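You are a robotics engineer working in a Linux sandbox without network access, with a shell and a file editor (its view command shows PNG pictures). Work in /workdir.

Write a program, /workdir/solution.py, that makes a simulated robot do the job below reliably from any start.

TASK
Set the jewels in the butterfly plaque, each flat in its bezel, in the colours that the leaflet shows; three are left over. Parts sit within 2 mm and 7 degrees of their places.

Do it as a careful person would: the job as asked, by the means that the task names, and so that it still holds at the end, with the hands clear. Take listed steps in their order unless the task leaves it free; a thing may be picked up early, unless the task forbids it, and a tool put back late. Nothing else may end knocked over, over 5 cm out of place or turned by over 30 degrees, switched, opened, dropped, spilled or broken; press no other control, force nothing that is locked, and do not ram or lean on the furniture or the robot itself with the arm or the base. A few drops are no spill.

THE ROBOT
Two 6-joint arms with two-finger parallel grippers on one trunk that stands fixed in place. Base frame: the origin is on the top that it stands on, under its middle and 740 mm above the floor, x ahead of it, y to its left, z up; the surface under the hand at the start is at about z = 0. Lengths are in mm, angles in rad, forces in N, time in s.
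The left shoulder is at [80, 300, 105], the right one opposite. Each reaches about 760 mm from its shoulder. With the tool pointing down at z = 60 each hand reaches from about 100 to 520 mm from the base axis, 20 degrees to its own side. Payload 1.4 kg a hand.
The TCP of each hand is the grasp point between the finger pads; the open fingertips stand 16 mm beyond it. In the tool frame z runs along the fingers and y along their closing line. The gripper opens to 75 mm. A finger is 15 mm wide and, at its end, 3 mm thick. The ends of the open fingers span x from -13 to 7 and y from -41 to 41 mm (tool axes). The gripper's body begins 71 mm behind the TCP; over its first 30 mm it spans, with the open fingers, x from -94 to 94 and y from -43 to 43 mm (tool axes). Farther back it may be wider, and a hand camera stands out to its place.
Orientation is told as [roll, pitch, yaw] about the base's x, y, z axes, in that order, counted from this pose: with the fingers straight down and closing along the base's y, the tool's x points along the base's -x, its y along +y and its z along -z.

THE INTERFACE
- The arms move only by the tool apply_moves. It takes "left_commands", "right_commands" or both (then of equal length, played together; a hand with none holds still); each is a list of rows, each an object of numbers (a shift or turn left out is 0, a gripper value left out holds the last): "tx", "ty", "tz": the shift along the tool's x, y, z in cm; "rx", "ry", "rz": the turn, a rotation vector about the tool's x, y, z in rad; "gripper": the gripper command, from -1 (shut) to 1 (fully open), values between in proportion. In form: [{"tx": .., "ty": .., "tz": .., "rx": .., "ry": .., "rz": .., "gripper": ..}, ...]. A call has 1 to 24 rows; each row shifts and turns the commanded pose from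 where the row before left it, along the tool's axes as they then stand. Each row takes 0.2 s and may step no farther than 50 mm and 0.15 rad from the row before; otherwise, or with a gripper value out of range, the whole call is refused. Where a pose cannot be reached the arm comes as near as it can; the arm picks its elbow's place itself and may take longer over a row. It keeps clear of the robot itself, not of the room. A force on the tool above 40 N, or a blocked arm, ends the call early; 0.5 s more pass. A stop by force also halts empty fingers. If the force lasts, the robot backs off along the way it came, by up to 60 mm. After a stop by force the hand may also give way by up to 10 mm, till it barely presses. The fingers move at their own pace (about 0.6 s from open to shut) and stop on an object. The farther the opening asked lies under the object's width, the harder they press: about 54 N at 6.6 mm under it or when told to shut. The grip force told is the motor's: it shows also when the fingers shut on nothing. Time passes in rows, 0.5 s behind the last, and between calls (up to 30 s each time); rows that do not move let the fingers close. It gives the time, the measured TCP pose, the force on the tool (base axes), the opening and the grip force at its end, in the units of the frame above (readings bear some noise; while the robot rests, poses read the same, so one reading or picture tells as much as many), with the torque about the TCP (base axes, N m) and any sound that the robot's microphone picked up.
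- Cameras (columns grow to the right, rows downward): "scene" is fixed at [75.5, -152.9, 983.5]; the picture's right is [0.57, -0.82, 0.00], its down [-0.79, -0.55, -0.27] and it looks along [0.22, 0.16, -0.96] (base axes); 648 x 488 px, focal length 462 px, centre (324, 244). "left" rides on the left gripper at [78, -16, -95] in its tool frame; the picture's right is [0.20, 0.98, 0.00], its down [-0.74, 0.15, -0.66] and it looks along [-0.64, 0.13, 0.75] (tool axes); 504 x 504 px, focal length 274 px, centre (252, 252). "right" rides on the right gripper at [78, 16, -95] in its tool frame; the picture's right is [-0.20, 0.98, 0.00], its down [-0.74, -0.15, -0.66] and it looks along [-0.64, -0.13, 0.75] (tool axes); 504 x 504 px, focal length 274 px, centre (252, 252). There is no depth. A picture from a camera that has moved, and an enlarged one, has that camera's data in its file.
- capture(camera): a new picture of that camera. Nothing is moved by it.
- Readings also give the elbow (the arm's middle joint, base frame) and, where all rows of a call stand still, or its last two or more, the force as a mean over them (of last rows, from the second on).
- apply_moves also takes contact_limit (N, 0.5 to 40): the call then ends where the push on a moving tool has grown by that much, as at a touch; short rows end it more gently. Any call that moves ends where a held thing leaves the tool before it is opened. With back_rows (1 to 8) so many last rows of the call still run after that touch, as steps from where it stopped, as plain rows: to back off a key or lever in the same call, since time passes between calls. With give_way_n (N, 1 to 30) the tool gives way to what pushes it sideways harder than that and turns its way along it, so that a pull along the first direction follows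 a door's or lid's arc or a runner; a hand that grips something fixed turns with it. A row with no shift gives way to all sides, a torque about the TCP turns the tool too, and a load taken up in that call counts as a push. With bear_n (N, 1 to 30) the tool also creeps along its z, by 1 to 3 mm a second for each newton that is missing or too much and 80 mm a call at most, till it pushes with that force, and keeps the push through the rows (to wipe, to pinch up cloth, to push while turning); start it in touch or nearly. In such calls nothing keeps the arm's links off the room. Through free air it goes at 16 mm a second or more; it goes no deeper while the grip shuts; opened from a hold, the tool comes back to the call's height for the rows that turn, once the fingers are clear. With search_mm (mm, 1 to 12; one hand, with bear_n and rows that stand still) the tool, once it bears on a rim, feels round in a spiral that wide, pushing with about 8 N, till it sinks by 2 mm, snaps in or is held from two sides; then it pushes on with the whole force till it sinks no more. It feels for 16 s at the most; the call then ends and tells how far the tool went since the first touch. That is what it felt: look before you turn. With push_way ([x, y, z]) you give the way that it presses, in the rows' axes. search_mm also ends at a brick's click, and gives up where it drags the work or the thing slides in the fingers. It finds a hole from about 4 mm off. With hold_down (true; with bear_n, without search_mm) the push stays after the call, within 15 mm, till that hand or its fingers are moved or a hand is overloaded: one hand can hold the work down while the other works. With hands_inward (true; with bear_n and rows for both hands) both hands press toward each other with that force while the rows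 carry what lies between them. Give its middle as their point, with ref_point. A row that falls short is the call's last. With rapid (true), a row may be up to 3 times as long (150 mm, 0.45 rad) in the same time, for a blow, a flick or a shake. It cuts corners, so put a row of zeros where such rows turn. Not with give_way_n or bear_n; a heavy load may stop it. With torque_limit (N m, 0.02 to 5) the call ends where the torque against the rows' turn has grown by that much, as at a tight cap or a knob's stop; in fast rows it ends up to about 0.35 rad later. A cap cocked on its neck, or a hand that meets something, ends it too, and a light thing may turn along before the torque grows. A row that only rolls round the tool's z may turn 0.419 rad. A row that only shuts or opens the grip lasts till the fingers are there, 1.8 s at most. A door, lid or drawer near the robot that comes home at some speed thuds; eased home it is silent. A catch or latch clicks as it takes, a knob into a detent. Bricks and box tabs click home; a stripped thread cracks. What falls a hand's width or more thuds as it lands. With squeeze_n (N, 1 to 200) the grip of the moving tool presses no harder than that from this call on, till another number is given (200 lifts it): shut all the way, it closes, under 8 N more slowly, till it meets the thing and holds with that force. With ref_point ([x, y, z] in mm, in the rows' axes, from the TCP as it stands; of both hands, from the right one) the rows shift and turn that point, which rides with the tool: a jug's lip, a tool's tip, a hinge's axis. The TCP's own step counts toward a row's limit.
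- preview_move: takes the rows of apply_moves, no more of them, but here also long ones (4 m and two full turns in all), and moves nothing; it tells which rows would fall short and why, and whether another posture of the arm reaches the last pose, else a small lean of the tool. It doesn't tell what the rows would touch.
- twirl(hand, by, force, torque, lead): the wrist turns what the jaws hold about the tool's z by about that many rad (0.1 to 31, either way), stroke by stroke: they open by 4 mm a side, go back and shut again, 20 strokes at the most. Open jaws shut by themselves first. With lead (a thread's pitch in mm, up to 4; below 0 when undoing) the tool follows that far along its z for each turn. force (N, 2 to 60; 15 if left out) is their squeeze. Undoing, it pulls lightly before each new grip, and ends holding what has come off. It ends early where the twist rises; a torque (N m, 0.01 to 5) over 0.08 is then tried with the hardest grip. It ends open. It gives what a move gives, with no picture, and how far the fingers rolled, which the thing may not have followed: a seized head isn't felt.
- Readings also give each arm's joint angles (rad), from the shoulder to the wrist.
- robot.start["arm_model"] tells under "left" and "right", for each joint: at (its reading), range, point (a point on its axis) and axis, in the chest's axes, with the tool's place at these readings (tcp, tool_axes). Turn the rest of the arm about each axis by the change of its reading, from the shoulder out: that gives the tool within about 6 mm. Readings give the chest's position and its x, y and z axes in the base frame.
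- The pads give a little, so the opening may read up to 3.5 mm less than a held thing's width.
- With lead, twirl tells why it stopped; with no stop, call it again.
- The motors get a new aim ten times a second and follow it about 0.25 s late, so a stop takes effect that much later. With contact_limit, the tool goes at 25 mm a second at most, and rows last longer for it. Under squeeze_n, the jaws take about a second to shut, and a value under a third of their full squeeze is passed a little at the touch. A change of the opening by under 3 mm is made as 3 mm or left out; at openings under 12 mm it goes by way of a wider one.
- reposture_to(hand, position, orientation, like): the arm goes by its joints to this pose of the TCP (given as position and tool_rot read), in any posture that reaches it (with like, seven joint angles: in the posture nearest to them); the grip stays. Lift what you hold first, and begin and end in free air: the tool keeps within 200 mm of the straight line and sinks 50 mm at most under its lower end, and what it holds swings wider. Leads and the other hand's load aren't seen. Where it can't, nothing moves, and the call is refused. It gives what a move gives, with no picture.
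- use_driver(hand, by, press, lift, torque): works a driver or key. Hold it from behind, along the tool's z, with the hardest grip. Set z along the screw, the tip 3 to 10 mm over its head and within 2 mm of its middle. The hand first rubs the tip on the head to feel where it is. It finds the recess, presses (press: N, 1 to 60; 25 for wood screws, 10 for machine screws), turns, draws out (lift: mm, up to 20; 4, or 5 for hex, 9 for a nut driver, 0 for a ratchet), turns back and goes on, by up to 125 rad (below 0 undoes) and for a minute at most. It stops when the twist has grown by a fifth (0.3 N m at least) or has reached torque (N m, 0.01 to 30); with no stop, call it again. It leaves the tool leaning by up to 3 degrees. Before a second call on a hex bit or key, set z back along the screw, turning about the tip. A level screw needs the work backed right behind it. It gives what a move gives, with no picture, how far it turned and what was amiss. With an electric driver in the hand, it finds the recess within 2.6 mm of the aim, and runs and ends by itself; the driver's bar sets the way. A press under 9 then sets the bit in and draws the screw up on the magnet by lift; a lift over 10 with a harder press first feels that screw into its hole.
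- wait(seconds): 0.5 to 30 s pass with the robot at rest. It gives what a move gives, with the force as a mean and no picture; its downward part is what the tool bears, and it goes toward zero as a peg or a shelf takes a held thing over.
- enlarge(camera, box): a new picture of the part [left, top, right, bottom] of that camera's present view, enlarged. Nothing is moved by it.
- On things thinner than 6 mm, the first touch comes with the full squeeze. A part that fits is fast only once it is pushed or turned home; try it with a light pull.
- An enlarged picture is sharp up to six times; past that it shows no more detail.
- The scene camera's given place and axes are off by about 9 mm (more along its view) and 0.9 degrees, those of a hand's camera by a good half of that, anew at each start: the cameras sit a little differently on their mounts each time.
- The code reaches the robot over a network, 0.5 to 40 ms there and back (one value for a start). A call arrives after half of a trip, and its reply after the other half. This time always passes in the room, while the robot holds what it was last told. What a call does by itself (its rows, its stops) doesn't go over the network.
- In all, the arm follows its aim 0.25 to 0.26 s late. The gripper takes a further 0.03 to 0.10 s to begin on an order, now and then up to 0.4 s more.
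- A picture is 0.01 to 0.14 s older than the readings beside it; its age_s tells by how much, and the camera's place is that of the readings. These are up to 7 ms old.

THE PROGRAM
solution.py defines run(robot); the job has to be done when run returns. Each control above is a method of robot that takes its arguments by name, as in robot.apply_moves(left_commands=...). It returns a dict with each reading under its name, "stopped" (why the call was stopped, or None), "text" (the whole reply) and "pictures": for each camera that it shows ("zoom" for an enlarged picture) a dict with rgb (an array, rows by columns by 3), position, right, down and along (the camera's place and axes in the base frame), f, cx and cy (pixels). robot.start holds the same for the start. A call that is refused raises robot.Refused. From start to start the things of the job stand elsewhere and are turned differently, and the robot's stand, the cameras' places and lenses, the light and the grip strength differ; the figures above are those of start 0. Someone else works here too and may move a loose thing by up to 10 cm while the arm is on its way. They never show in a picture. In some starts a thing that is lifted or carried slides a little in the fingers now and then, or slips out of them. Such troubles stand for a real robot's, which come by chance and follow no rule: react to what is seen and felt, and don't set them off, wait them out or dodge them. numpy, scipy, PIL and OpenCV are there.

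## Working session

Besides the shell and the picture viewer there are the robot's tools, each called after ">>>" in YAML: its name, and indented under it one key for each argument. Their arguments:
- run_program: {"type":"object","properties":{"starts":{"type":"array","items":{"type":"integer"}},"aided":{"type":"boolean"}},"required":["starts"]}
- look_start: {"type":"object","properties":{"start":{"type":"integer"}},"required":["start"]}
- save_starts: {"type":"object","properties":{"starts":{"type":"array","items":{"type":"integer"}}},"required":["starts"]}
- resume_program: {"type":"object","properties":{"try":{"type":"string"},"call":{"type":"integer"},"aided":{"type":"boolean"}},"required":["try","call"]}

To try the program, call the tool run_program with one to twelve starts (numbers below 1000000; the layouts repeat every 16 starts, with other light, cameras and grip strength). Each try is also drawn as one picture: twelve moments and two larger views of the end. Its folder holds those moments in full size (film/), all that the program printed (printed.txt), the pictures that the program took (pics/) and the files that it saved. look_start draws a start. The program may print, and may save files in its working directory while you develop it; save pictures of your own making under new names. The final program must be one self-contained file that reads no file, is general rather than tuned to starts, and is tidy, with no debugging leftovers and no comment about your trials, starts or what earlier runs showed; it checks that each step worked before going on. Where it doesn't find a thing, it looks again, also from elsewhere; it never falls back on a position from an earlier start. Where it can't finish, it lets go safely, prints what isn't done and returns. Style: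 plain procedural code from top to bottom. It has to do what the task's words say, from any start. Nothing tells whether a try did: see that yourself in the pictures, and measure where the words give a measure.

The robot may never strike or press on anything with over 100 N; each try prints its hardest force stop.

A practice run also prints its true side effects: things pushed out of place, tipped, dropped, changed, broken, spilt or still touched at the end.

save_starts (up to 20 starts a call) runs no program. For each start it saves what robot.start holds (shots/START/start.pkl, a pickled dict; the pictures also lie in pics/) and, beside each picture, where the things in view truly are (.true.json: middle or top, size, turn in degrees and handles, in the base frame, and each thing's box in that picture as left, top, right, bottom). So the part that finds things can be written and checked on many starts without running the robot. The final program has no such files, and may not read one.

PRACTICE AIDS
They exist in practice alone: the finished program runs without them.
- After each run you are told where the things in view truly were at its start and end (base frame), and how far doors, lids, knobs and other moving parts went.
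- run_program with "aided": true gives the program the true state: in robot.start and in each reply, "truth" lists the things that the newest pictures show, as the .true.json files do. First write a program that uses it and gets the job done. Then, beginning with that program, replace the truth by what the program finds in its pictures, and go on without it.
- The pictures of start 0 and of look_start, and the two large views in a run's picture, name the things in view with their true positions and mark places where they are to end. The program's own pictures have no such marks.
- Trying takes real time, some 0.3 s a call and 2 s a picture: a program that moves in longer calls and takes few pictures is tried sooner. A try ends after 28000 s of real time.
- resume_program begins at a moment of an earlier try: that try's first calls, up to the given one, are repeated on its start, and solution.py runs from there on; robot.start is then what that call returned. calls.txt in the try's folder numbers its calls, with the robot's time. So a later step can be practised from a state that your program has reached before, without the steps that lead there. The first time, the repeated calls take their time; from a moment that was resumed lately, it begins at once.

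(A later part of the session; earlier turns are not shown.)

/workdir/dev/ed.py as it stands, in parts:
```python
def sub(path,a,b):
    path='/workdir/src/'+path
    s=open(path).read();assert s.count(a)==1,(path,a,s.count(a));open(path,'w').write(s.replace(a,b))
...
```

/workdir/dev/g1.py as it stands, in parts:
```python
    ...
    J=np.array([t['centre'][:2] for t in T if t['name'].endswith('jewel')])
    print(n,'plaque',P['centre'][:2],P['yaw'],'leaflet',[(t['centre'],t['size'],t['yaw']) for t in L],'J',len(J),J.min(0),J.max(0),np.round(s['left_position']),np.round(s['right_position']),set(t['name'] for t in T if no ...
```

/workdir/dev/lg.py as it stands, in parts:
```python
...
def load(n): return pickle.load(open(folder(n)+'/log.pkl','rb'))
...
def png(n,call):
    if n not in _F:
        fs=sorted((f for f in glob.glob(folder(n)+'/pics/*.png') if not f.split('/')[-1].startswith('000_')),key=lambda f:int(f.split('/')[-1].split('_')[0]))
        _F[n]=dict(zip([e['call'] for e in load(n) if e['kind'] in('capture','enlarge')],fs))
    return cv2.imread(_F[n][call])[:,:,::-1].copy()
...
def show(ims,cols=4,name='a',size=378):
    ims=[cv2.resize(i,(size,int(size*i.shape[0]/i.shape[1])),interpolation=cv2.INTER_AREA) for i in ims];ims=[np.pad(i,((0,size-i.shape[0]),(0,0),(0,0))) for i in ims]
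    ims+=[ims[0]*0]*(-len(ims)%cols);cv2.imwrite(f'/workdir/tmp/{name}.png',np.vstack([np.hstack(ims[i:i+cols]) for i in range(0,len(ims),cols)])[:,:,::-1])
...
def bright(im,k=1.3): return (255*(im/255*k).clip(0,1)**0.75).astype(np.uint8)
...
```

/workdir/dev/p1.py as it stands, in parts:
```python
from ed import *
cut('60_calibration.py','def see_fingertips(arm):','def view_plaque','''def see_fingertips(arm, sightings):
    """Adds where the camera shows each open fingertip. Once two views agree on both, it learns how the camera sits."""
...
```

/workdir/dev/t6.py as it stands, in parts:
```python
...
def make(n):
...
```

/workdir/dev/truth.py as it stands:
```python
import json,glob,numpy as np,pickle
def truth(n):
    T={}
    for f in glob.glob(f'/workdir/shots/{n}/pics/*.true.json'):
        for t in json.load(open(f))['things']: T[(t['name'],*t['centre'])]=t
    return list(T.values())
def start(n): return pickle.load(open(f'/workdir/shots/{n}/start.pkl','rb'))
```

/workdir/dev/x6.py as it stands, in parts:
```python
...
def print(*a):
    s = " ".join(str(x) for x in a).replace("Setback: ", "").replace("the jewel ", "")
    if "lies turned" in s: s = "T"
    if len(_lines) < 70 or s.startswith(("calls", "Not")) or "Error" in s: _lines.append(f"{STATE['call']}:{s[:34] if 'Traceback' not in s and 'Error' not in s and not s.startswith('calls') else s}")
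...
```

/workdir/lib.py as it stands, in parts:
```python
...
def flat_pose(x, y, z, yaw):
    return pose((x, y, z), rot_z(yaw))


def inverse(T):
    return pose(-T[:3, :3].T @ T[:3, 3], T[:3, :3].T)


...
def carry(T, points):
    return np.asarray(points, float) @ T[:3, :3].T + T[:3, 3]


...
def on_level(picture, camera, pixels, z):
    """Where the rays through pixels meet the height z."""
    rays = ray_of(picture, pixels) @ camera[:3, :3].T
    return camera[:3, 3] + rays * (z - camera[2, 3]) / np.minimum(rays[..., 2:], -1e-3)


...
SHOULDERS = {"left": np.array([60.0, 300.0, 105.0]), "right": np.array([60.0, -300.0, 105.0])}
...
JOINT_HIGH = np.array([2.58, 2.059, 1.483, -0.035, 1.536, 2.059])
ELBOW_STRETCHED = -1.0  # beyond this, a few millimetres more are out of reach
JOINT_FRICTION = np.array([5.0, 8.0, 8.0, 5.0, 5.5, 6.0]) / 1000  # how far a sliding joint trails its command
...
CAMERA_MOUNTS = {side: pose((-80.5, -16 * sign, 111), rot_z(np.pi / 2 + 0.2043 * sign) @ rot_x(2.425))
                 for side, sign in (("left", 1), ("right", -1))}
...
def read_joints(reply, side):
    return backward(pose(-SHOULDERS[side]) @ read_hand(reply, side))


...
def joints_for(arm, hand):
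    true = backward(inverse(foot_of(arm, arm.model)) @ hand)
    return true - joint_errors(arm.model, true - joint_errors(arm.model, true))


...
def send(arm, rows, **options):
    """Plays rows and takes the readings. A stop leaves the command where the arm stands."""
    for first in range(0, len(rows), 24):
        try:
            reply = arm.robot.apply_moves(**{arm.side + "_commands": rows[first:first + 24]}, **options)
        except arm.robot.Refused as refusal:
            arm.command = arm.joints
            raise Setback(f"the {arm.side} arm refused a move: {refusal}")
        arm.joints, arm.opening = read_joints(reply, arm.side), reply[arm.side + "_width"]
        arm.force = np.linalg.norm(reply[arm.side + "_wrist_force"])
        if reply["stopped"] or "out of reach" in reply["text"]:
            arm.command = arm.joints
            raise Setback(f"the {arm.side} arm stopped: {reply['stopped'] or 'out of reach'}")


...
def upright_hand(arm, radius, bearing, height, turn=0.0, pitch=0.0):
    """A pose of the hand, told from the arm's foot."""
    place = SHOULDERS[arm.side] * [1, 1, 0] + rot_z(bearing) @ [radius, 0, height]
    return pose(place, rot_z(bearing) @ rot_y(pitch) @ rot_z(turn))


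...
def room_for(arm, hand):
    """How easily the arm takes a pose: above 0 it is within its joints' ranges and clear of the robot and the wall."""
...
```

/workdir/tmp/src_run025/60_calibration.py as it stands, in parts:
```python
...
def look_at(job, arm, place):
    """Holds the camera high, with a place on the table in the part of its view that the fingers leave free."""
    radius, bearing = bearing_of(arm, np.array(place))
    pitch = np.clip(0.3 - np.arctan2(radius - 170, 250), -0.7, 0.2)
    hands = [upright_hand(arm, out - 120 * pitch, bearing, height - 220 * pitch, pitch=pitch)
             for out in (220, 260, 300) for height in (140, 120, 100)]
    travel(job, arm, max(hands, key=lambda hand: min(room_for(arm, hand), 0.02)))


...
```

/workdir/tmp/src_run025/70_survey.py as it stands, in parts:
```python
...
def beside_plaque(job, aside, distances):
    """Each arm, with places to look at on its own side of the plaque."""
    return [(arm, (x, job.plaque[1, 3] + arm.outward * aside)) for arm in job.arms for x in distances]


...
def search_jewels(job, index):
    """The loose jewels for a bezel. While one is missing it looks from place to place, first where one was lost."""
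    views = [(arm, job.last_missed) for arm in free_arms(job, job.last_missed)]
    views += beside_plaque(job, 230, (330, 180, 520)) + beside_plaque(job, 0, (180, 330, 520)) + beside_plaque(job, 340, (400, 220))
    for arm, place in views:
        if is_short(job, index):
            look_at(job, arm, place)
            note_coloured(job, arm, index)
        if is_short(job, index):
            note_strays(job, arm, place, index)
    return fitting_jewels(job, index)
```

View /workdir/tmp/a.png

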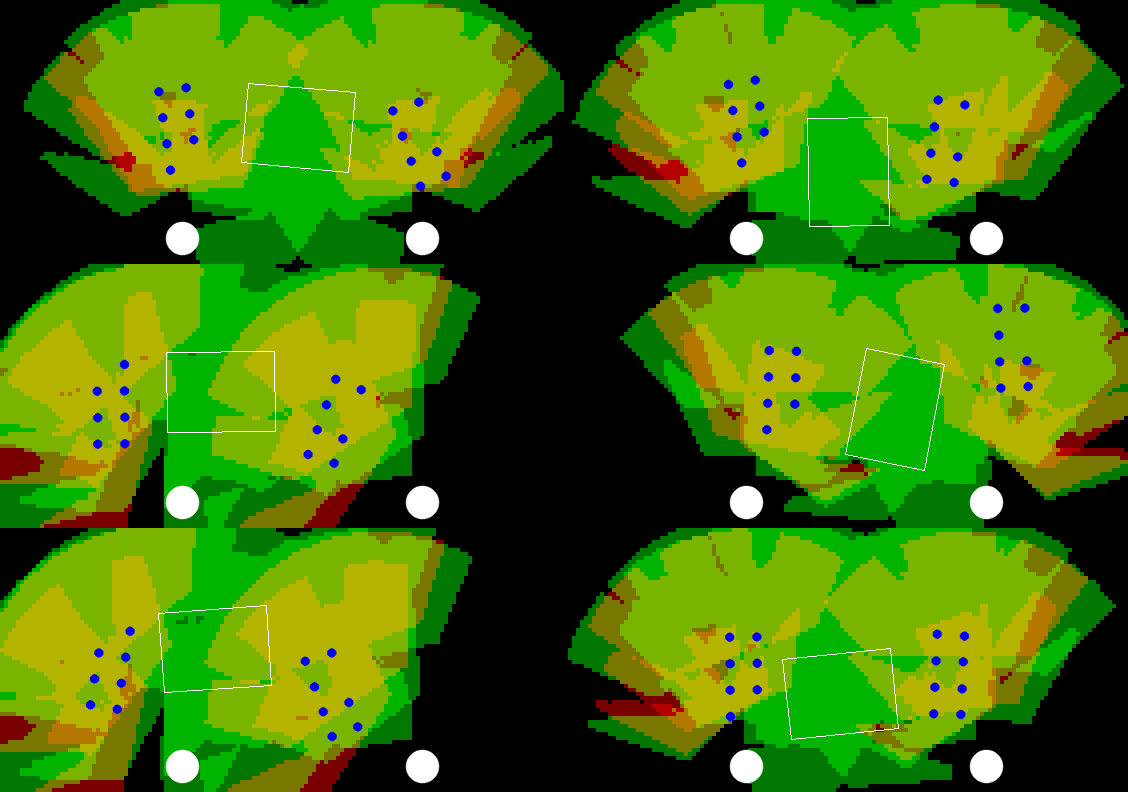

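```bash
cd /workdir/dev && python - <<'E'
from t6 import *
job=make(1);arm=job.arms[1]
for p in(0.1,0.2,0.3,0.4,0.5,0.6):
  for h in (80,100,130):
    s=''
    for r in(100,115,130,145,160,175,190):
        H=upright_hand(arm,r,0,h,pitch=p);c=H@CAMERA_MOUNTS['right']
        near=on_level(job.robot.start['pictures']['right'],c,np.array([252.,25]),14)
        s+=' %3d:%5.2f/%4d'%(r,room_for(arm,H),near[0]-60)
    print(p,h,s)
E
```

```text
0.1 80  100:-0.35/  17 115:-0.27/  32 130:-0.20/  47 145:-0.12/  62 160:-0.05/  77 175: 0.03/  92 190: 0.10/ 107
0.1 100  100:-0.35/  15 115:-0.27/  30 130:-0.20/  45 145:-0.12/  60 160:-0.05/  75 175: 0.03/  90 190: 0.10/ 105
0.1 130  100:-1.00/  13 115:-1.00/  28 130:-0.20/  43 145:-0.12/  58 160:-0.05/  73 175:-0.01/  88 190:-0.00/ 103
0.2 80  100:-0.28/   9 115:-0.21/  24 130:-0.13/  39 145:-0.06/  54 160: 0.02/  69 175: 0.09/  84 190: 0.13/  99
0.2 100  100:-0.28/   5 115:-0.21/  20 130:-0.13/  35 145:-0.06/  50 160: 0.02/  65 175: 0.05/  80 190: 0.05/  95
0.2 130  100:-1.00/   0 115:-1.00/  15 130:-1.00/  30 145:-1.00/  45 160:-1.00/  60 175:-1.00/  75 190:-1.00/  90
0.3 80  100:-0.22/   0 115:-0.15/  15 130:-0.07/  30 145: 0.00/  45 160: 0.07/  60 175: 0.07/  75 190: 0.06/  90
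0.3 100  100:-0.22/  -4 115:-0.15/  10 130:-0.07/  25 145:-0.01/  40 160:-0.01/  55 175:-0.01/  70 190:-0.02/  85
0.3 130  100:-1.00/ -13 115:-1.00/   1 130:-1.00/  16 145:-1.00/  31 160:-1.00/  46 175:-1.00/  61 190:-1.00/  76
0.4 80  100:-0.15/  -9 115:-0.08/   5 130:-0.00/  20 145: 0.02/  35 160: 0.01/  50 175: 0.00/  65 190:-0.01/  80
0.4 100  100:-1.00/ -17 115:-1.00/  -2 130:-0.06/  12 145:-1.00/  27 160:-1.00/  42 175:-1.00/  57 190:-1.00/  72
0.4 130  100:-1.00/ -29 115:-1.00/ -14 130:-1.00/   0 145:-1.00/  15 160:-1.00/  30 175:-1.00/  45 190:-1.00/  60
0.5 80  100:-0.09/ -21 115:-0.02/  -6 130:-0.02/   8 145:-0.03/  23 160:-0.04/  38 175:-0.06/  53 190:-1.00/  68
0.5 100  100:-1.00/ -31 115:-1.00/ -16 130:-1.00/  -1 145:-1.00/  13 160:-1.00/  28 175:-1.00/  43 190:-1.00/  58
0.5 130  100:-1.00/ -47 115:-1.00/ -32 130:-1.00/ -17 145:-1.00/  -2 160:-1.00/  12 175:-1.00/  27 190:-1.00/  42
0.6 80  100:-0.05/ -35 115:-0.06/ -20 130:-1.00/  -5 145:-1.00/   9 160:-1.00/  24 175:-1.00/  39 190:-1.00/  54
0.6 100  100:-1.00/ -48 115:-1.00/ -33 130:-1.00/ -18 145:-1.00/  -3 160:-1.00/  11 175:-1.00/  26 190:-1.00/  41
0.6 130  100:-1.00/ -67 115:-1.00/ -52 130:-1.00/ -37 145:-1.00/ -22 160:-1.00/  -7 175:-1.00/   7 190:-1.00/  22
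```

```bash
cd /workdir/dev && cat > e.py <<'E'
from ed import *
sub('60_calibration.py','for out in (220, 260, 300) for height','for out in (197, 230, 265, 300) for height')
sub('70_survey.py','''+ beside_plaque(job, 340, (400, 220))
''','''+ beside_plaque(job, 340, (400, 220))
    views += [(arm, SHOULDERS[arm.side][:2] + (90, aside)) for arm in job.arms for aside in (-50, 50)]
''')
E
python e.py && cd .. && ./build.sh && cd dev && python t31.py 1 2 6 12 13 3; python tr.py 26/33 376 394 | cut -c1-150
```

```text
1 0.02
2 0.02
6 0.02
12 0.02
13 0.02
3 0.02
376     jewel round top 0.62 [0.0, 0.5, 0.1, -0.3, 0.0, -0.2]
376     off [ 0.   0.5  0.1 -0.3  0.  -0.2] [0.5 0.1 0.2]
376 FILL  
376 PICK  the jewel is not between the open fingers
376 fingers 75.0 -> 75.0 
377   move l [258.6 109.1  62. ] err [-1.   1.9 -1.9] [-0.   0.   0.2] droop [ -1.   4. -10.   5.   1.  -2.] F [-0.  0. -1.]
378   move l [304.7 351.3 100. ] err [ 0.6  2.2 -1.6] [ 0.3  0.  -0.3] droop [ -1.   3. -11.   6.  -0.  -0.] F [ 1.  0. -0.]
379   move r [ 354.7 -221.4   62. ] err [0.9 1.1 1.8] [ 0.1 -0.1  0.2] droop [-2. -6. -0.  3.  1.  1.] F [-1.  0. -0.]
380 identify right [ 355. -221.   13.] -99 ('teardrop', array([ 357., -224.,   42.]))
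381     jewel teardrop top 0.59 [0.0, -0.0, 0.8, -0.2, 0.2, -2.5]
381 fingers 43.0 -> 42.0 
382   move r [ 356.7 -224.8   29. ] err [-0.2 -0.5  1.2] [-0.1 -0.   0.1] droop [-2. -5.  0.  2.  1.  1.] F [ 0. -0.  1.]
383   move r [ 356.7 -224.8   11. ] err [ 0.2 -0.3  0.7] [-0.2 -0.2  0.1] droop [-2. -4. -1.  3.  2. -0.] F [ 1. -0. -0.]
385     jewel teardrop top 0.00 [3.6, -17.5, 9.0, 0.8, 2.1, -0.0]
385     jewel teardrop top 0.13 [-34.9, -30.9, -10.5, -11.4, 2.1, 9.3]
385     jewel teardrop top 0.62 [-30.6, -31.9, -2.5, 0.6, -0.5, 3.4]
385   move r [ 355.5 -269.     8.7] err [0.8 0.9 0. ] [-0.1  0.  -0.1] droop [-3. -4.  0.  3.  3.  1.] F [ 1. -0. -0.]
387     jewel teardrop top 0.10 [-16.1, -10.7, -9.4, 2.7, -9.0, 4.2]
387     jewel teardrop top 0.16 [-23.1, -6.4, 3.2, -0.4, -1.4, 13.1]
387     jewel teardrop top 0.11 [-17.6, -8.3, -0.6, 2.4, -16.1, 8.8]
387 fingers 75.0 -> 75.0 
388   move r [ 356.3 -268.1   62. ] err [-0.1 -0.5 -0.1] [ 0.2 -0.1 -0.1] droop [-2. -4.  0.  3.  2.  1.] F [-1. -1.  0.]
389 fingers 75.0 -> 75.0 
390 PICK  the jewel lies turned
390 fingers 75.0 -> 75.0 
391   move r [ 355.5 -269.1   62. ] err [0.9 0.5 1.4] [-0.  -0.3  0.2] droop [-2. -4.  1.  3.  1. -0.] F [1. 1. 0.]
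392 identify right [ 356. -268.   11.] -99 ('teardrop', array([ 344., -290.,   -4.]))
393     jewel teardrop top 0.59 [-0.5, -0.5, 0.6, 0.7, 0.5, 1.9]
393 fingers 75.0 -> 75.0 
394 fingers 75.0 -> 75.0 
```

```bash
cd /workdir/dev && python tr.py 26/44 186 192 | cut -c1-150; python tr.py 26/44 224 250 | cut -c1-150
```

```text
186     jewel teardrop top 0.38 [-1.8, 0.6, 1.7, -1.1, 0.2, 1.2]
186 identify right [ 551. -398.   14.] -171 ('hexagon', array([ 549., -399.,   37.]))
187     jewel hexagon top 0.51 [-0.8, 0.6, 1.0, -0.8, -0.1, -0.5]
187     jewel round top 0.14 [-5.9, 1.3, 5.7, -8.5, -0.0, 4.2]
187     jewel square top 0.19 [0.6, 0.4, 0.6, -1.9, 2.8, -1.6]
187   move r [ 264.7 -349.9  122.8] err [-0.2 -1.7  2.1] [-0.1 -0.1 -0.2] droop [ 1. -3. -2.  3. -2.  3.] F [0. 0. 0.]
189   move r [ 228.4 -400.3   96. ] err [-0.4  0.3  0.7] [-0.4 -0.   0.2] droop [-0. -2. -2.  2.  2.  3.] F [ 0. -0.  0.]
191 fingers 75.0 -> 74.8 
192 fingers 75.0 -> 75.0 
224 identify right [ 549. -399.   13.] -172 ('hexagon', array([ 545., -403.,   36.]))
225     jewel hexagon top 0.50 [-1.1, 3.3, 5.1, -2.0, -0.3, -1.4]
225     jewel round top 0.16 [-5.8, 5.4, 12.0, -3.8, -3.1, -11.1]
225 fingers 37.6 -> 38.7 
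226   move r [ 544.7 -403.    34.4] err [0.  0.5 0.9] [0.1 0.2 0.1] droop [ 2.  3. -8.  3. -1.  0.] F [ 2. -0. -0.]
227   move r [ 544.9 -403.2   16.4] err [-2.2  0.5 -2.7] [-0.3  0.5 -0.1] droop [  2.   3. -10.   3.   0.   1.] F [-1.  0.  1.]
228   move r [ 544.9 -403.2   16.4] err [2.4 0.1 0.3] [-0.  -0.3  0. ] droop [ 1.  1. -7.  2.  1.  1.] F [-0.  0.  0.]
229   move r [ 544.9 -403.2   16.4] err [-0.  -0.3 -0.8] [-0.2  0.1 -0.1] droop [ 1.  0. -7.  2.  2.  3.] F [ 3. -0.  1.]
231     jewel hexagon top 0.69 [0.3, -0.5, 1.1, 0.2, 0.7, 0.0]
231   move r [ 545.  -403.7   17.5] err [ 0.5 -0.6  0.9] [-0.  -0.2  0.2] droop [ 1.  1. -6.  2.  2.  2.] F [-1.  0. -1.]
233     jewel hexagon top 0.73 [-0.2, 0.4, -0.5, 0.1, 0.0, 0.1]
233 fingers 0 -> 0.0 
234 fingers 37.6 -> 38.0 
235 fingers 75.0 -> 74.8 
236   move r [ 548.3 -404.7   62. ] err [-0.4 -0.3 -2.1] [ 0.1 -0.  -0.1] droop [  1.   6. -21.  11.   1.   2.] F [-2.  1. -1.]
237 fingers 75.0 -> 75.0 
238 PICK  
238 fingers 75.0 -> 75.0 
239   move r [ 544.9 -403.1   62. ] err [-0.9  2.1  1.8] [ 0.2 -0.1  0.2] droop [-1.  5. -6.  4.  1.  3.] F [ 2. -0.  1.]
240 identify right [ 545. -403.   18.] -172 ('hexagon', array([ 545., -393.,   37.]))
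241     jewel hexagon top 0.39 [-1.7, -2.1, 4.8, -0.4, -0.1, -0.4]
241     jewel round top 0.15 [-0.9, -7.8, 15.8, -1.1, 0.5, 5.3]
241     jewel square top 0.13 [-0.6, -0.9, 2.3, -0.5, 0.3, 4.4]
241 fingers 37.6 -> 39.3 
242   move r [ 544.8 -393.1   33.5] err [-0.5  1.  -2.7] [0.4 0.1 0.2] droop [-2.  4. -7.  4.  2.  3.] F [3. 0. 0.]
243   move r [ 544.8 -393.1   33.5] err [-0.4 -0.8 -1.5] [ 0.2 -0.1 -0.1] droop [-1.  3. -6.  4.  2.  2.] F [-2.  0. -1.]
244   move r [ 544.8 -393.1   15.5] err [-0.3  0.5 -0.6] [ 0.  -0.2  0. ] droop [-1.  3. -7.  4.  1.  2.] F [-0. -0.  1.]
246     jewel hexagon top 0.62 [-1.5, 0.6, -0.7, 0.0, 0.0, -0.2]
246   move r [ 544.4 -394.7   14.9] err [ 0.1  0.9 -0.3] [ 0.  -0.1  0. ] droop [-1.  2. -6.  4.  1.  2.] F [ 0. -0.  0.]
248     jewel hexagon top 0.63 [-0.8, 0.2, -0.1, -0.0, 0.1, -0.1]
248 fingers 0 -> 20.8 
249   move r [ 544.6 -393.9   29.2] err [-0.2  0.   0.2] [ 0. -0. -0.] droop [-1.  4. -7.  4.  1.  2.] F [-2.  0. -1.]
250     held [-0.9 -0.4 -6.4 -0.1 -6.3 -0. ]
```

View /workdir/tmp/a.png

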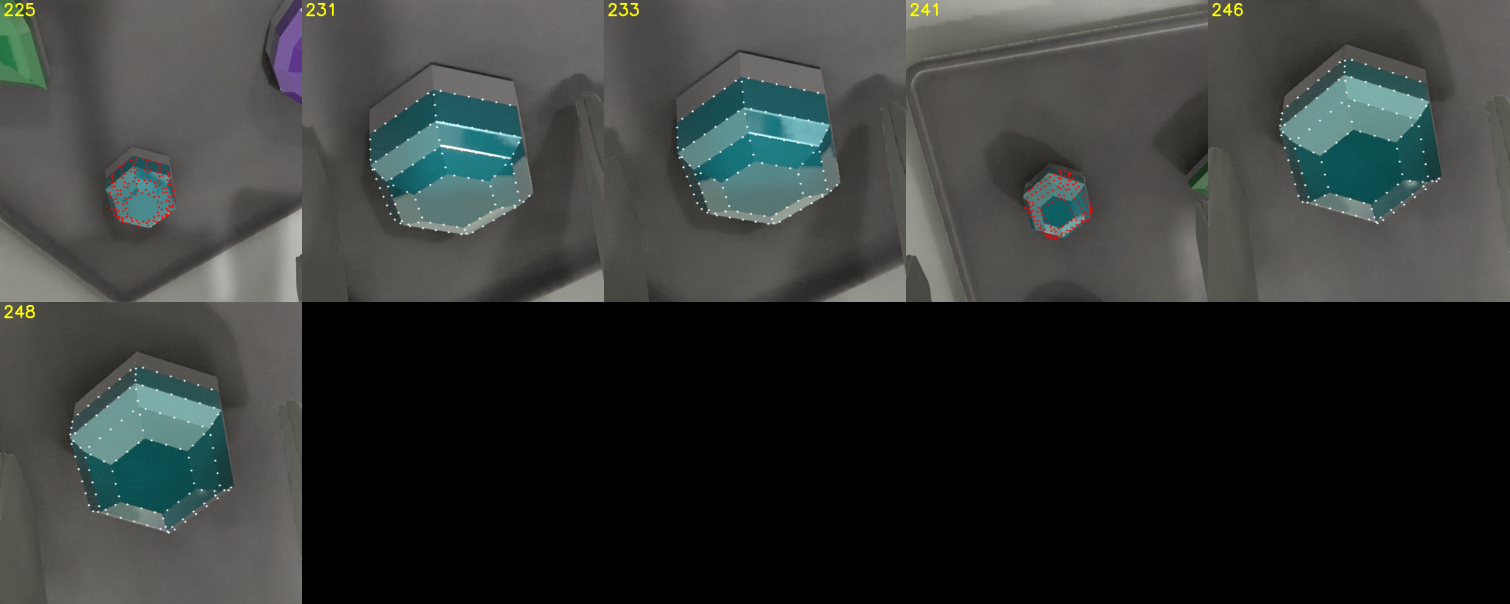

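```bash
cd /workdir/dev && python - <<'E'
from lg import *
n='26/44';L=load(n)
for e in L:
    if e['kind']=='pick' and e.get('error'): print(e['call'],e['error'],e['args'][1]['jewel']['shape'],e['args'][1]['start'][:3,3])
E
python tr.py 26/44 156 163 | cut -c1-150
```

```text
161 the jewel is not where it was hexagon [ 409.94 -337.47    6.35]
221 the fingers did not close on the jewel's sides hexagon [ 548.84 -398.78    4.96]
156     held [  1.3   0.3  -4.    0.3  -0.3 -11. ]
157     jewel round top 0.48 [0.0, -0.0, 0.0, -0.1, -0.0, -0.1]
157     off [ 0.3 -0.2  0.2 -0.1  0.1 -0.1] [0.4 0.1 0.2]
157 fingers 30.8 -> 30.7 
158   move l [292.1 -27.4  40.3] err [ 0.1  0.2 -1.5] [-0.1  0.1 -0. ] droop [-0. -8. -3.  1.  1.  1.] F [ 1.  0. -0.]
159     plaque [ 0.1  0.2  0.5  0.1 -0.   0.2] 
161     jewel round top 0.57 [-0.2, 0.3, 0.2, -0.1, 0.2, -0.2]
161     off [-0.2  0.3  0.2 -0.1  0.2 -0.2] [0.4 0.2 0.2]
161 FILL  
161 PICK  the jewel is not where it was
161 fingers 75.0 -> 75.0 
162   move l [292.1 -27.4  62. ] err [ 0.2 -1.1  1.6] [ 0.1 -0.1 -0.1] droop [ -0. -10.  -0.  -0.   1.   2.] F [-0.  0. -0.]
163   move l [310. 300. 100.] err [0.6 1.9 1.2] [ 0.4 -0.3  0.2] droop [-1. -9.  0. -0. -1.  2.] F [1. 1. 1.]
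```

```bash
cd /workdir/dev && python tr.py 26/44 164 168 | cut -c1-150; python - <<'E'
from lg import *
n='26/44'
show([bright(png(n,c)) for c in [e['call'] for e in load(n) if e['kind'] in('capture','enlarge') and 164<=e['call']<=187 and e['kw']['camera']=='right'][:8]],4)
E
```

```text
164   move r [ 409.8 -337.4   62. ] err [1.6 2.1 0.4] [-0.  -0.6 -0.2] droop [-0. -6.  2.  1. -2.  3.] F [-2.  1. -0.]
165 identify right [ 410. -337.   14.] -171 None
166     tumbled hexagon whole 0.00 [4.9, -2.2, 3.3, -11.7, -128.8, -76.6]
166   move r [ 282.7 -413.6  100. ] err [-0.8 -1.2 -0.1] [-0.2 -0.2  0.3] droop [ 0. -5.  1.  2. -1.  2.] F [ 1. -0.  1.]
167   move l [317.  233.2 223.5] err [-0.4  0.1  2.4] [-0.1 -0.4  0.2] droop [-1. -8.  2. -1. -0.  0.] F [ 0.  1. -1.]
```

View /workdir/tmp/a.png

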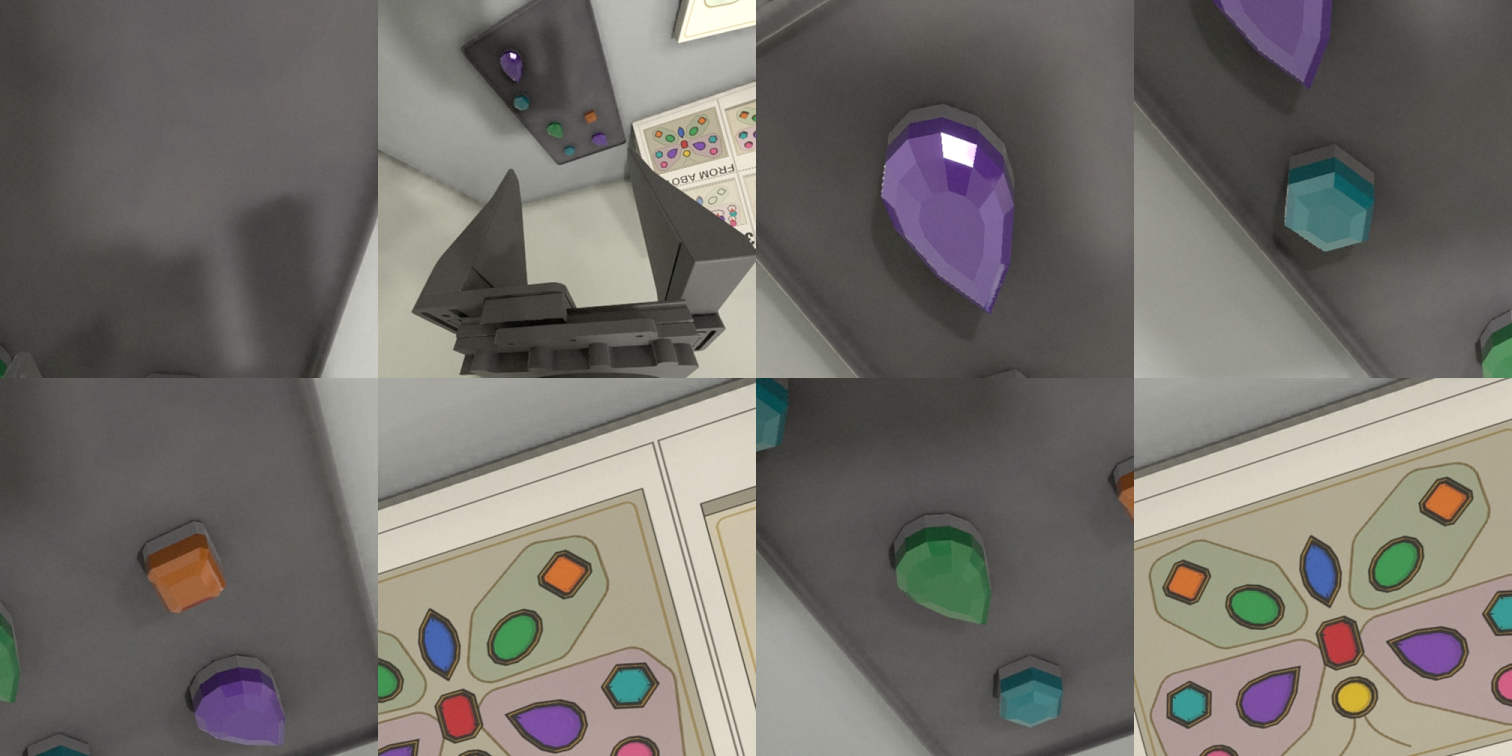

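```bash
cd /workdir/dev && python - <<'E'
from t6 import *
for n in (0,1,2,6,9,12):
    T=pickle.load(open(f'/workdir/tmp/layout{n}.pkl','rb'))
    for t in T:
        if 'tray' in t['name']:
            F=flat_pose(*t['centre'][:2],0,np.radians(t['yaw']))
            P=np.array([carry(inverse(F),j['centre'])[:2] for j in T if j['name'].endswith('jewel')]);P=P[(abs(P)<150).all(1)]
            print(n,t['size'],t['foot_top_z'],sorted(P.round().astype(int).tolist()))
E
```

```text
0 [165.0, 290.0, 9.0] [0.0, 9.0] [[-35, -98], [-35, -33], [-35, 33], [-33, 99], [34, -34], [34, 33], [34, 98]]
0 [165.0, 290.0, 9.0] [0.0, 9.0] [[-35, 100], [-34, -99], [-34, -33], [-34, 33], [33, 35], [33, 100], [34, -33], [35, -97]]
1 [165.0, 290.0, 9.0] [0.0, 9.0] [[-36, 99], [-35, 33], [-34, -99], [-34, -33], [33, 34], [33, 99], [34, -32]]
2 [165.0, 290.0, 9.0] [0.0, 9.0] [[-35, -99], [-34, -34], [-34, 33], [-33, 99], [34, -33], [34, 33], [35, 98]]
6 [165.0, 290.0, 9.0] [0.0, 9.0] [[-34, 32], [-33, -100], [-33, -34], [34, 33], [34, 99], [35, -99], [35, -33]]
12 [165.0, 290.0, 9.0] [0.0, 9.0] [[-35, 100], [-34, -33], [-34, 33], [-33, -99], [33, 99], [34, -33], [35, -97]]
12 [165.0, 290.0, 9.0] [0.0, 9.0] [[-34, -99], [-34, -33], [-34, 33], [-34, 99], [34, -33], [34, 33], [34, 99]]
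```

```bash
cd /workdir/dev && python - <<'E'
from lg import *
import re
NS=SimpleNamespace
for n in ('25/2','25/10','25/14','25/15','25/7','25/8'):
    L=load(n);seen=set()
    for i,e in enumerate(L):
        if e['kind']=='apply_moves' and 'text' in e['r']:
            m=[x for x in L[:i] if x['kind']=='move'][-1];A=NS(**m['args'][0]);G=m['args'][1]
            t=e['r']['text'];s=e['r']['stopped'] or t[max(t.find('out of reach')-60,0):t.find('out of reach')+130].replace('\n',' ')
            key=(tuple((G[:3,3]/15).round()),s[:20])
            if key in seen: continue
            seen.add(key)
            print(n,e['call'],A.side[0],G[:3,3].round(),joints_for(A,G).round(2),'room %.2f'%room_for(A,G),'|',s[:190])
E
```

```text
25/2 592 r [142. 198.  27.] [ 1.41  0.61 -0.18 -0.95  0.01 -0.08] room 0.13 | 1.559, 0.073] right_elbow: [86.1, -131.9, 322.0] right hand out of reach, approached as far as the arm can: row 3 (row 3: the arm would meet the robot's body; short by 4.0 mm and 0.0 rad) ri
25/2 695 r [151. 200.  11.] [ 1.37  0.82 -0.53 -0.63  0.21  0.44] room 0.21 | 1.36, -0.436] right_elbow: [103.0, -93.1, 287.0] right hand out of reach, approached as far as the arm can: row 1 (row 1: the arm would meet the other arm; short by 5.0 mm and 0.017 rad) rig
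25/2 953 r [ 73. 174.  62.] [ 1.47  0.36  0.11 -1.11  0.32  0.31] room 0.06 | .248, -0.307] right_elbow: [73.1, -173.9, 346.9] right hand out of reach, approached as far as the arm can: row 1 (row 1: the arm would meet the robot's body; short by 5.0 mm and 0.0 rad) ri
25/2 964 l [ 73. 176.  28.] [-2.35 -0.07  0.9  -0.38  0.41 -0.71] room -0.00 | , 1.977, -0.716] left_elbow: [71.9, 314.2, 365.9] left hand out of reach, approached as far as the arm can: row 1 (row 1: the arm would meet the robot's body; short by 11.0 mm and 0.017 rad)
25/2 968 l [ 71. 178.  62.] [-1.87 -0.13  0.66 -0.22  0.16 -0.47] room 0.03 | , 2.007, -0.723] left_elbow: [71.9, 314.2, 365.9] left hand out of reach, approached as far as the arm can: row 1 (row 1: the arm would meet the robot's body; short by 7.0 mm and 0.052 rad) 
25/2 988 l [ 73. 176.  28.] [-2.08 -0.22  0.87 -0.4   0.25 -0.77] room 0.00 | 5, 1.82, -0.771] left_elbow: [85.1, 345.1, 358.9] left hand out of reach, approached as far as the arm can: row 1 (row 1: the arm would meet the robot's body; short by 14.0 mm and 0.017 rad)
25/2 1000 r [ 80. 170.  27.] [ 1.39  0.82 -0.56 -0.26  0.19 -1.67] room 0.17 |  1.374, 1.667] right_elbow: [97.0, -87.8, 282.9] right hand out of reach, approached as far as the arm can: row 1 (row 1: the arm would meet the robot's body; short by 3.0 mm and 0.017 rad) 
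25/2 1004 r [ 76. 172.  62.] [ 1.48  0.34  0.14 -1.14  0.27  0.24] room 0.02 | , 1.372, 1.66] right_elbow: [97.1, -90.1, 285.0] right hand out of reach, approached as far as the arm can: row 1 (row 1: the arm would meet the robot's body; short by 8.0 mm and 0.122 rad) 
25/2 1012 r [ 310. -302.  100.] [-0.02  0.09  0.2  -0.28  0.01 -0.04] room 0.18 | , 1.372, 1.66] right_elbow: [97.1, -90.1, 285.0] right hand out of reach, approached as far as the arm can: row 1 (row 1: the arm would meet the robot's body; short by 31.0 mm and 0.017 rad)
25/2 1016 r [ 76. 172.  62.] [ 1.48  0.34  0.14 -1.14  0.27  0.24] room 0.02 |  1.372, 1.658] right_elbow: [97.1, -90.1, 285.0] right hand out of reach, approached as far as the arm can: row 1 (row 1: the arm would meet the robot's body; short by 10.0 mm and 0.14 rad) 
25/2 1020 r [ 310. -302.  100.] [-0.02  0.09  0.2  -0.28  0.01 -0.04] room 0.18 |  1.372, 1.658] right_elbow: [97.1, -90.1, 285.0] right hand out of reach, approached as far as the arm can: row 1 (row 1: the arm would meet the robot's body; short by 30.0 mm and 0.017 rad)
25/2 1072 r [282.   6.  62.] [ 1.05  0.42 -0.09 -0.34  0.04  1.5 ] room 0.25 |  1.372, 1.658] right_elbow: [97.1, -90.1, 285.0] right hand out of reach, approached as far as the arm can: row 1 (row 1: the arm would meet the robot's body; short by 14.0 mm and 0.087 rad)
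25/2 1083 r [ 310. -302.  100.] [-0.02  0.09  0.2  -0.28  0.01 -0.04] room 0.18 | , 1.37, 1.658] right_elbow: [97.1, -90.1, 285.0] right hand out of reach, approached as far as the arm can: row 1 (row 1: the arm would meet the robot's body; short by 33.0 mm and 0.017 rad)
25/2 1087 r [ 77. 170.  62.] [ 1.45  0.57 -0.3  -0.61  0.43  0.81] room 0.10 | , 1.37, 1.658] right_elbow: [97.1, -90.1, 285.0] right hand out of reach, approached as far as the arm can: row 1 (row 1: the arm would meet the robot's body; short by 11.0 mm and 0.122 rad)
25/2 1103 r [ 76. 170.  62.] [ 1.47  0.51 -0.19 -0.75  0.33  0.53] room 0.06 | , 1.37, 1.656] right_elbow: [97.1, -90.1, 285.0] right hand out of reach, approached as far as the arm can: row 1 (row 1: the arm would meet the robot's body; short by 11.0 mm and 0.122 rad)
25/2 1111 r [ 310. -302.  100.] [-0.02  0.09  0.2  -0.28  0.01 -0.04] room 0.18 | , 1.37, 1.656] right_elbow: [97.1, -90.1, 285.0] right hand out of reach, approached as far as the arm can: row 1 (row 1: the arm would meet the robot's body; short by 31.0 mm and 0.017 rad)
25/2 1179 r [282.   6.  62.] [ 1.05  0.42 -0.09 -0.34  0.04  1.5 ] room 0.25 | , 1.37, 1.656] right_elbow: [97.1, -90.1, 285.0] right hand out of reach, approached as far as the arm can: row 1 (row 1: the arm would meet the robot's body; short by 14.0 mm and 0.087 rad)
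25/10 248 r [ 261. -155.   12.] [ 0.21  0.09  0.7  -0.55  0.83  1.96] room 0.04 | stopped in row 2 (right hand): the held thing left the tool; the commanded pose is now the measured one
25/10 326 l [142. 150.  62.] [-1.9  -0.32  0.92 -0.35  0.53 -1.21] room 0.03 | , 1.953, -0.731] left_elbow: [58.0, 266.8, 369.0] left hand out of reach, approached as far as the arm can: row 11 (row 11: the arm would meet the robot's body; short by 6.0 mm and 0.035 rad
25/10 811 r [ 152. -209.    9.] [ 1.61 -0.19  0.94 -0.52 -0.22  0.78] room 0.00 | .796, -0.782] right_elbow: [61.0, -337.0, 363.0] right hand out of reach, approached as far as the arm can: row 1 (row 1: the arm would meet the robot's body; short by 8.0 mm and 0.0 rad) ri
25/10 843 r [ 152. -209.   28.] [ 1.72 -0.01  0.83 -0.39 -0.32  0.62] room 0.03 | 1.89, -0.623] right_elbow: [58.0, -284.0, 368.9] right hand out of reach, approached as far as the arm can: row 3 (row 3: the arm would meet the robot's body; short by 4.0 mm and 0.0 rad) ri
25/10 851 r [ 152. -209.   28.] [ 1.59 -0.22  0.88 -0.43 -0.22  0.79] room 0.00 | .789, -0.798] right_elbow: [61.1, -342.0, 362.2] right hand out of reach, approached as far as the arm can: row 3 (row 3: the arm would meet the robot's body; short by 4.0 mm and 0.0 rad) ri
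25/10 870 l [ 148. -206.   13.] [-1.46  0.73 -0.34 -0.75  0.3   0.6 ] room 0.05 | 2, 1.874, 0.604] left_elbow: [83.1, 106.1, 301.9] left hand out of reach, approached as far as the arm can: row 1 (row 1: the arm would meet the robot's body; short by 4.0 mm and 0.017 rad) 
25/10 880 r [ 152. -209.   28.] [ 1.6  -0.24  0.89 -0.43 -0.22  0.79] room -0.00 | 1.789, -0.78] right_elbow: [62.3, -340.0, 362.1] right hand out of reach, approached as far as the arm can: row 3 (row 3: the arm would meet the robot's body; short by 4.0 mm and 0.0 rad) ri
25/10 894 l [ 149. -206.   14.] [-1.45  0.74 -0.36 -0.73  0.28  0.59] room 0.06 | 4, 1.861, 0.583] left_elbow: [82.9, 105.9, 301.9] left hand out of reach, approached as far as the arm can: row 1 (row 1: the arm would meet the robot's body; short by 5.0 mm and 0.017 rad) 
25/10 900 r [ 149. -207.   62.] [ 1.73 -0.06  0.73 -0.23 -0.31  0.62] room 0.01 | .876, -0.599] right_elbow: [60.0, -296.0, 369.1] right hand out of reach, approached as far as the arm can: row 22 (row 22: the arm would meet the robot's body; short by 3.0 mm and 0.052 rad
25/10 904 r [ 149. -207.   62.] [ 1.73 -0.06  0.73 -0.23 -0.31  0.62] room 0.01 |  1.874, -0.6] right_elbow: [60.0, -296.0, 369.1] right hand out of reach, approached as far as the arm can: row 1 (row 1: the arm would meet the robot's body; short by 4.0 mm and 0.07 rad) r
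25/10 912 r [ 152. -210.    9.] [ 1.6  -0.19  0.94 -0.52 -0.22  0.78] room 0.00 | .792, -0.792] right_elbow: [61.0, -340.0, 361.9] right hand out of reach, approached as far as the arm can: row 1 (row 1: the arm would meet the robot's body; short by 9.0 mm and 0.0 rad) ri
25/14 536 l [ 176. -257.   62.] [-1.47  0.87 -0.73 -0.66  0.44  0.69] room 0.03 | 27, 1.993, 0.675] left_elbow: [90.0, 85.1, 280.9] left hand out of reach, approached as far as the arm can: row 20 (row 20: the arm would meet the other arm; short by 13.0 mm and 0.017 rad) 
25/14 540 l [ 176. -257.   62.] [-1.47  0.87 -0.73 -0.66  0.44  0.69] room 0.03 | 25, 1.993, 0.675] left_elbow: [89.0, 85.1, 281.1] left hand out of reach, approached as far as the arm can: row 1 (row 1: the arm would meet the other arm; short by 20.0 mm and 0.035 rad) ri
25/14 544 l [ 176. -257.   62.] [-1.47  0.87 -0.73 -0.66  0.44  0.69] room 0.03 | 25, 1.995, 0.675] left_elbow: [89.0, 85.1, 281.1] left hand out of reach, approached as far as the arm can: row 1 (row 1: the arm would meet the other arm; short by 19.0 mm and 0.035 rad) ri
25/15 638 l [301. 190.  32.] [-0.89 -0.55  1.28 -1.61  0.81  0.64] room -0.29 | stopped in row 4 (left hand): the force on the tool passed its limit at 44 N (the readings are from after the stop); the commanded pose is now the measured one
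25/15 1116 l [277. -86.  18.] [-1.26  0.3   0.42 -1.41  0.57  0.64] room 0.23 | stopped in row 1 (left hand): the held thing left the tool; the commanded pose is now the measured one
25/7 136 l [142. 150.  62.] [-1.94 -0.32  0.9  -0.39  0.55 -1.24] room 0.04 | , 2.061, -0.644] left_elbow: [51.9, 242.0, 365.9] left hand out of reach, approached as far as the arm can: row 13 (row 13: the arm would meet the robot's body; short by 23.0 mm and 0.14 rad
25/7 390 r [166.   5.  43.] [ 1.38  0.21  0.27 -0.49  0.02  1.55] room 0.13 | stopped in row 2 (right hand): the held thing left the tool; the commanded pose is now the measured one
25/8 99 l [309. -61.  62.] [-0.95  0.12  0.54 -1.43 -0.08 -0.04] room 0.65 | stopped in row 5 (left hand): the held thing left the tool; the commanded pose is now the measured one
25/8 150 l [142. 100.  62.] [-1.84 -0.11  0.78 -0.46  0.54 -1.24] room 0.04 | , 2.014, -1.279] left_elbow: [61.0, 309.2, 367.0] left hand out of reach, approached as far as the arm can: row 17 (row 17: the arm would meet the robot's body; short by 4.0 mm and 0.052 rad
```

```bash
cd /workdir/dev && python - <<'E'
from lg import *
NS=SimpleNamespace
L=load('25/2')
for i,e in enumerate(L):
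    if e['kind']=='apply_moves' and 995<=e['call']<=1013 and 'right_commands' in e['kw']:
        r=e['r'];rows=e['kw']['right_commands'];print(e['call'],len(rows),{k:round(v,2) for k,v in rows[0].items()},r['right_position'],read_joints(r,'right').round(2),r['right_joint angles'],r['right_width'])
        if e['call']==1012: print(r['text'][r['text'].find('right hand out'):][:900]);print(r['left_position'],r['left_elbow'])
E
ls ../runs/025_start2/film
```

```text
995 3 {'tx': 2.63, 'ty': 0.37, 'tz': 0.54, 'rx': 0.01, 'ry': 0.01, 'rz': 0.01} [62.3, 181.8, 93.8] [ 1.42  0.81 -0.73 -0.13  0.15 -1.69] [1.424, 0.815, 0.0, 0.84, 1.442, 1.419, 1.689] 75.0
996 2 {'tx': -0.54, 'ty': 0.04, 'tz': 0.16, 'rx': 0.01, 'ry': 0.03, 'rz': -0.0} [64.3, 182.4, 92.8] [ 1.41  0.83 -0.74 -0.12  0.19 -1.68] [1.407, 0.831, 0.0, 0.829, 1.449, 1.379, 1.676] 75.0
997 1 {'tx': -0.32, 'ty': -0.14, 'tz': 0.58, 'rx': 0.01, 'ry': -0.01, 'rz': 0.0} [66.1, 181.4, 88.9] [ 1.4   0.83 -0.73 -0.12  0.19 -1.67] [1.401, 0.834, 0.0, 0.836, 1.447, 1.379, 1.674] 75.0
999 2 {'gripper': 0.03} [66.4, 180.9, 84.6] [ 1.4   0.84 -0.73 -0.13  0.19 -1.67] [1.401, 0.84, 0.0, 0.843, 1.44, 1.379, 1.667] 39.0
1000 3 {'tx': -0.58, 'ty': 0.13, 'tz': 0.6, 'rx': -0.02, 'ry': -0.0, 'rz': 0.01} [67.2, 180.1, 80.6] [ 1.4   0.83 -0.7  -0.15  0.2  -1.67] [1.398, 0.831, 0.0, 0.876, 1.415, 1.374, 1.667] 39.0
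1002 2 {'gripper': 1.0} [67.0, 179.6, 81.1] [ 1.4   0.82 -0.68 -0.16  0.2  -1.67] [1.398, 0.822, 0.0, 0.89, 1.408, 1.372, 1.667] 75.0
1003 2 {'gripper': 1.0} [67.0, 179.6, 81.1] [ 1.4   0.82 -0.68 -0.16  0.2  -1.67] [1.398, 0.822, 0.0, 0.89, 1.408, 1.372, 1.667] 75.0
1004 18 {'tx': 0.37, 'ty': -0.52, 'tz': 0.73, 'rx': -0.02, 'ry': 0.02, 'rz': -0.13} [67.2, 179.3, 80.0] [ 1.4   0.82 -0.67 -0.17  0.2  -1.66] [1.398, 0.822, 0.0, 0.894, 1.403, 1.372, 1.66] 75.0
1006 2 {'gripper': 1.0} [67.2, 179.3, 80.1] [ 1.4   0.82 -0.67 -0.17  0.2  -1.66] [1.398, 0.822, 0.0, 0.894, 1.403, 1.372, 1.66] 75.0
1007 2 {'gripper': 1.0} [67.2, 179.3, 80.1] [ 1.4   0.82 -0.67 -0.17  0.2  -1.66] [1.398, 0.822, 0.0, 0.894, 1.403, 1.372, 1.66] 75.0
1008 18 {'tx': 0.35, 'ty': -0.47, 'tz': 0.76, 'rx': -0.02, 'ry': 0.01, 'rz': -0.13} [67.2, 179.3, 80.1] [ 1.4   0.82 -0.67 -0.17  0.2  -1.66] [1.398, 0.822, 0.0, 0.894, 1.403, 1.372, 1.66] 75.0
1010 2 {'gripper': 1.0} [67.2, 179.3, 80.1] [ 1.4   0.82 -0.67 -0.17  0.2  -1.66] [1.398, 0.822, 0.0, 0.894, 1.403, 1.372, 1.66] 75.0
1012 24 {'tx': -3.06, 'ty': -0.43, 'tz': 0.02, 'rx': 0.01, 'ry': -0.01, 'rz': -0.0} [67.2, 179.3, 80.1] [ 1.4   0.82 -0.67 -0.17  0.2  -1.66] [1.398, 0.822, 0.0, 0.894, 1.403, 1.372, 1.66] 75.0
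right hand out of reach, approached as far as the arm can: row 1 (row 1: the arm would meet the robot's body; short by 31.0 mm and 0.017 rad)
right joints allow a turn about the tool's z of: [0.0, -0.524]
chest position: [-0.0, 0.0, 105.0]
chest axes: [[1.0, 0.0, 0.0], [0.0, 1.0, 0.0], [0.0, 0.0, 1.0]]
[291.5, 382.1, 114.7] [99.0, 312.0, 368.0]
00_0s.png
01_51s.png
02_87s.png
03_147s.png
04_240s.png
05_375s.png
06_519s.png
07_714s.png
08_887s.png
09_1095s.png
10_1280s.png
11_1568s.png
```

```bash
cd /workdir/dev && python tr.py 25/15 626 640 | cut -c1-150; python tr.py 25/14 455 478 | cut -c1-140 | grep -v "  move"
```

```text
626     tumbled teardrop whole 0.58 [-0.3, 1.8, 6.9, 56.6, -147.3, 4.5]
626 fingers 75.0 -> 75.0 
627 fingers 75.0 -> 74.8 
628 PICK  the left arm stopped: stopped in row 4 (left hand): the force on the tool passed its limit at 44 N (the readings are from after the stop); t
628 fingers 75.0 -> 75.0 
629   move l [307.  206.7  62. ] err [0.9 0.6 3. ] [ 0.1 -0.3  0.2] droop [-3. -8. -1.  2.  2.  0.] F [ 0. -2. -0.]
630 identify left [306. 206.  31.] -93 ('teardrop', array([307., 201.,   7.]))
631     tumbled teardrop whole 0.53 [1.5, -4.2, 9.1, 40.7, -152.7, 7.4]
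631 fingers 44.0 -> 45.1 
632   move l [306.  200.6  48.7] err [1.1 0.2 1.3] [ 0.1 -0.5  0.1] droop [-2. -8. -1.  3. -1.  0.] F [ 0. -1.  0.]
633   move l [306.  200.6  30.7] err [-0.2  1.2  1.4] [ 0.1 -0.2  0.1] droop [-2. -6. -1.  2. -1.  1.] F [-1. -0.  0.]
634   move l [306.  200.6  30.7] err [-0.3  0.2  0.6] [ 0.1 -0.1  0. ] droop [-2. -5.  1.  0. -2. -0.] F [-1. -1.  1.]
636     jewel teardrop whole 0.14 [4.0, -7.0, -9.4, -3.4, -11.5, 3.2]
636     jewel teardrop whole 0.28 [11.4, -6.1, 3.7, -2.2, -14.7, 10.7]
636     jewel teardrop whole 0.21 [8.4, -4.9, 3.1, -2.0, -14.2, 6.9]
636   move l [300.8 190.2  31.6] err [  5.3 -17.7  17.9] [-4.3 -0.   1.3] droop [-9. 20. 52. -9. 61. 21.] F [-5.  5. 21.]
637 move the left arm stopped: stopped in row 4 (left hand): the force on the tool passed its limit at 44 N (the readings are from after the stop); th
638 STOP stopped in row 4 (left hand): the force on the tool passed its limit at 44 N (the readings are from after the stop); the commanded pose is no
left_position: [296.7, 159.5, 72.3]
left_tool_rot: [-0.311, -1.115, 0.3]
left_wrist_force: [1.1, 2.0, 5.5]
left_moment: [-0.03, 0.77, -0.33]
left_width: 45.1
left_gripper_force: 0.0
left_joint angles: [0.887, -0.59, 0.0, 2.812, -0.045, 2.316, 0.588]
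left_elbow: [-20.1, 397.9, 323.9]
right_p
638   move l [306.8 168.2  62. ] err [-1.4  5.9 -8.3] [ 1.8 -0.3  1.2] droop [  2.   9.  30.   5.  25. -19.] F [-0.  2.  8.]
639 fingers 75.0 -> 75.0 
640 fingers 75.0 -> 74.8 
458     jewel teardrop whole 0.55 [-0.2, -0.6, 0.3, -0.4, -0.6, 0.0]
460     jewel teardrop whole 0.57 [1.1, 1.4, -1.0, -0.2, 0.3, 0.2]
460 fingers 0 -> 33.1 
461 fingers 56.1 -> 55.8 
463 fingers 75.0 -> 74.9 
464 fingers 75.0 -> 74.9 
465 PICK  the fingers did not close on the jewel's sides
465 fingers 75.0 -> 74.9 
467 identify left [ 163. -247.   17.] -102 ('teardrop', array([ 166., -240.,  -33.]))
468     tumbled teardrop whole 0.83 [2.7, 7.1, -0.7, 91.9, 0.9, -33.2]
468 fingers 56.1 -> 55.8 
472     jewel teardrop whole 0.42 [-1.0, 0.3, 0.7, -0.4, -0.8, -0.2]
472 fingers 0 -> 31.7 
473 fingers 56.1 -> 55.8 
475 fingers 75.0 -> 74.9 
476 fingers 75.0 -> 74.9 
477 PICK  the fingers did not close on the jewel's sides
477 fingers 75.0 -> 74.9 
```

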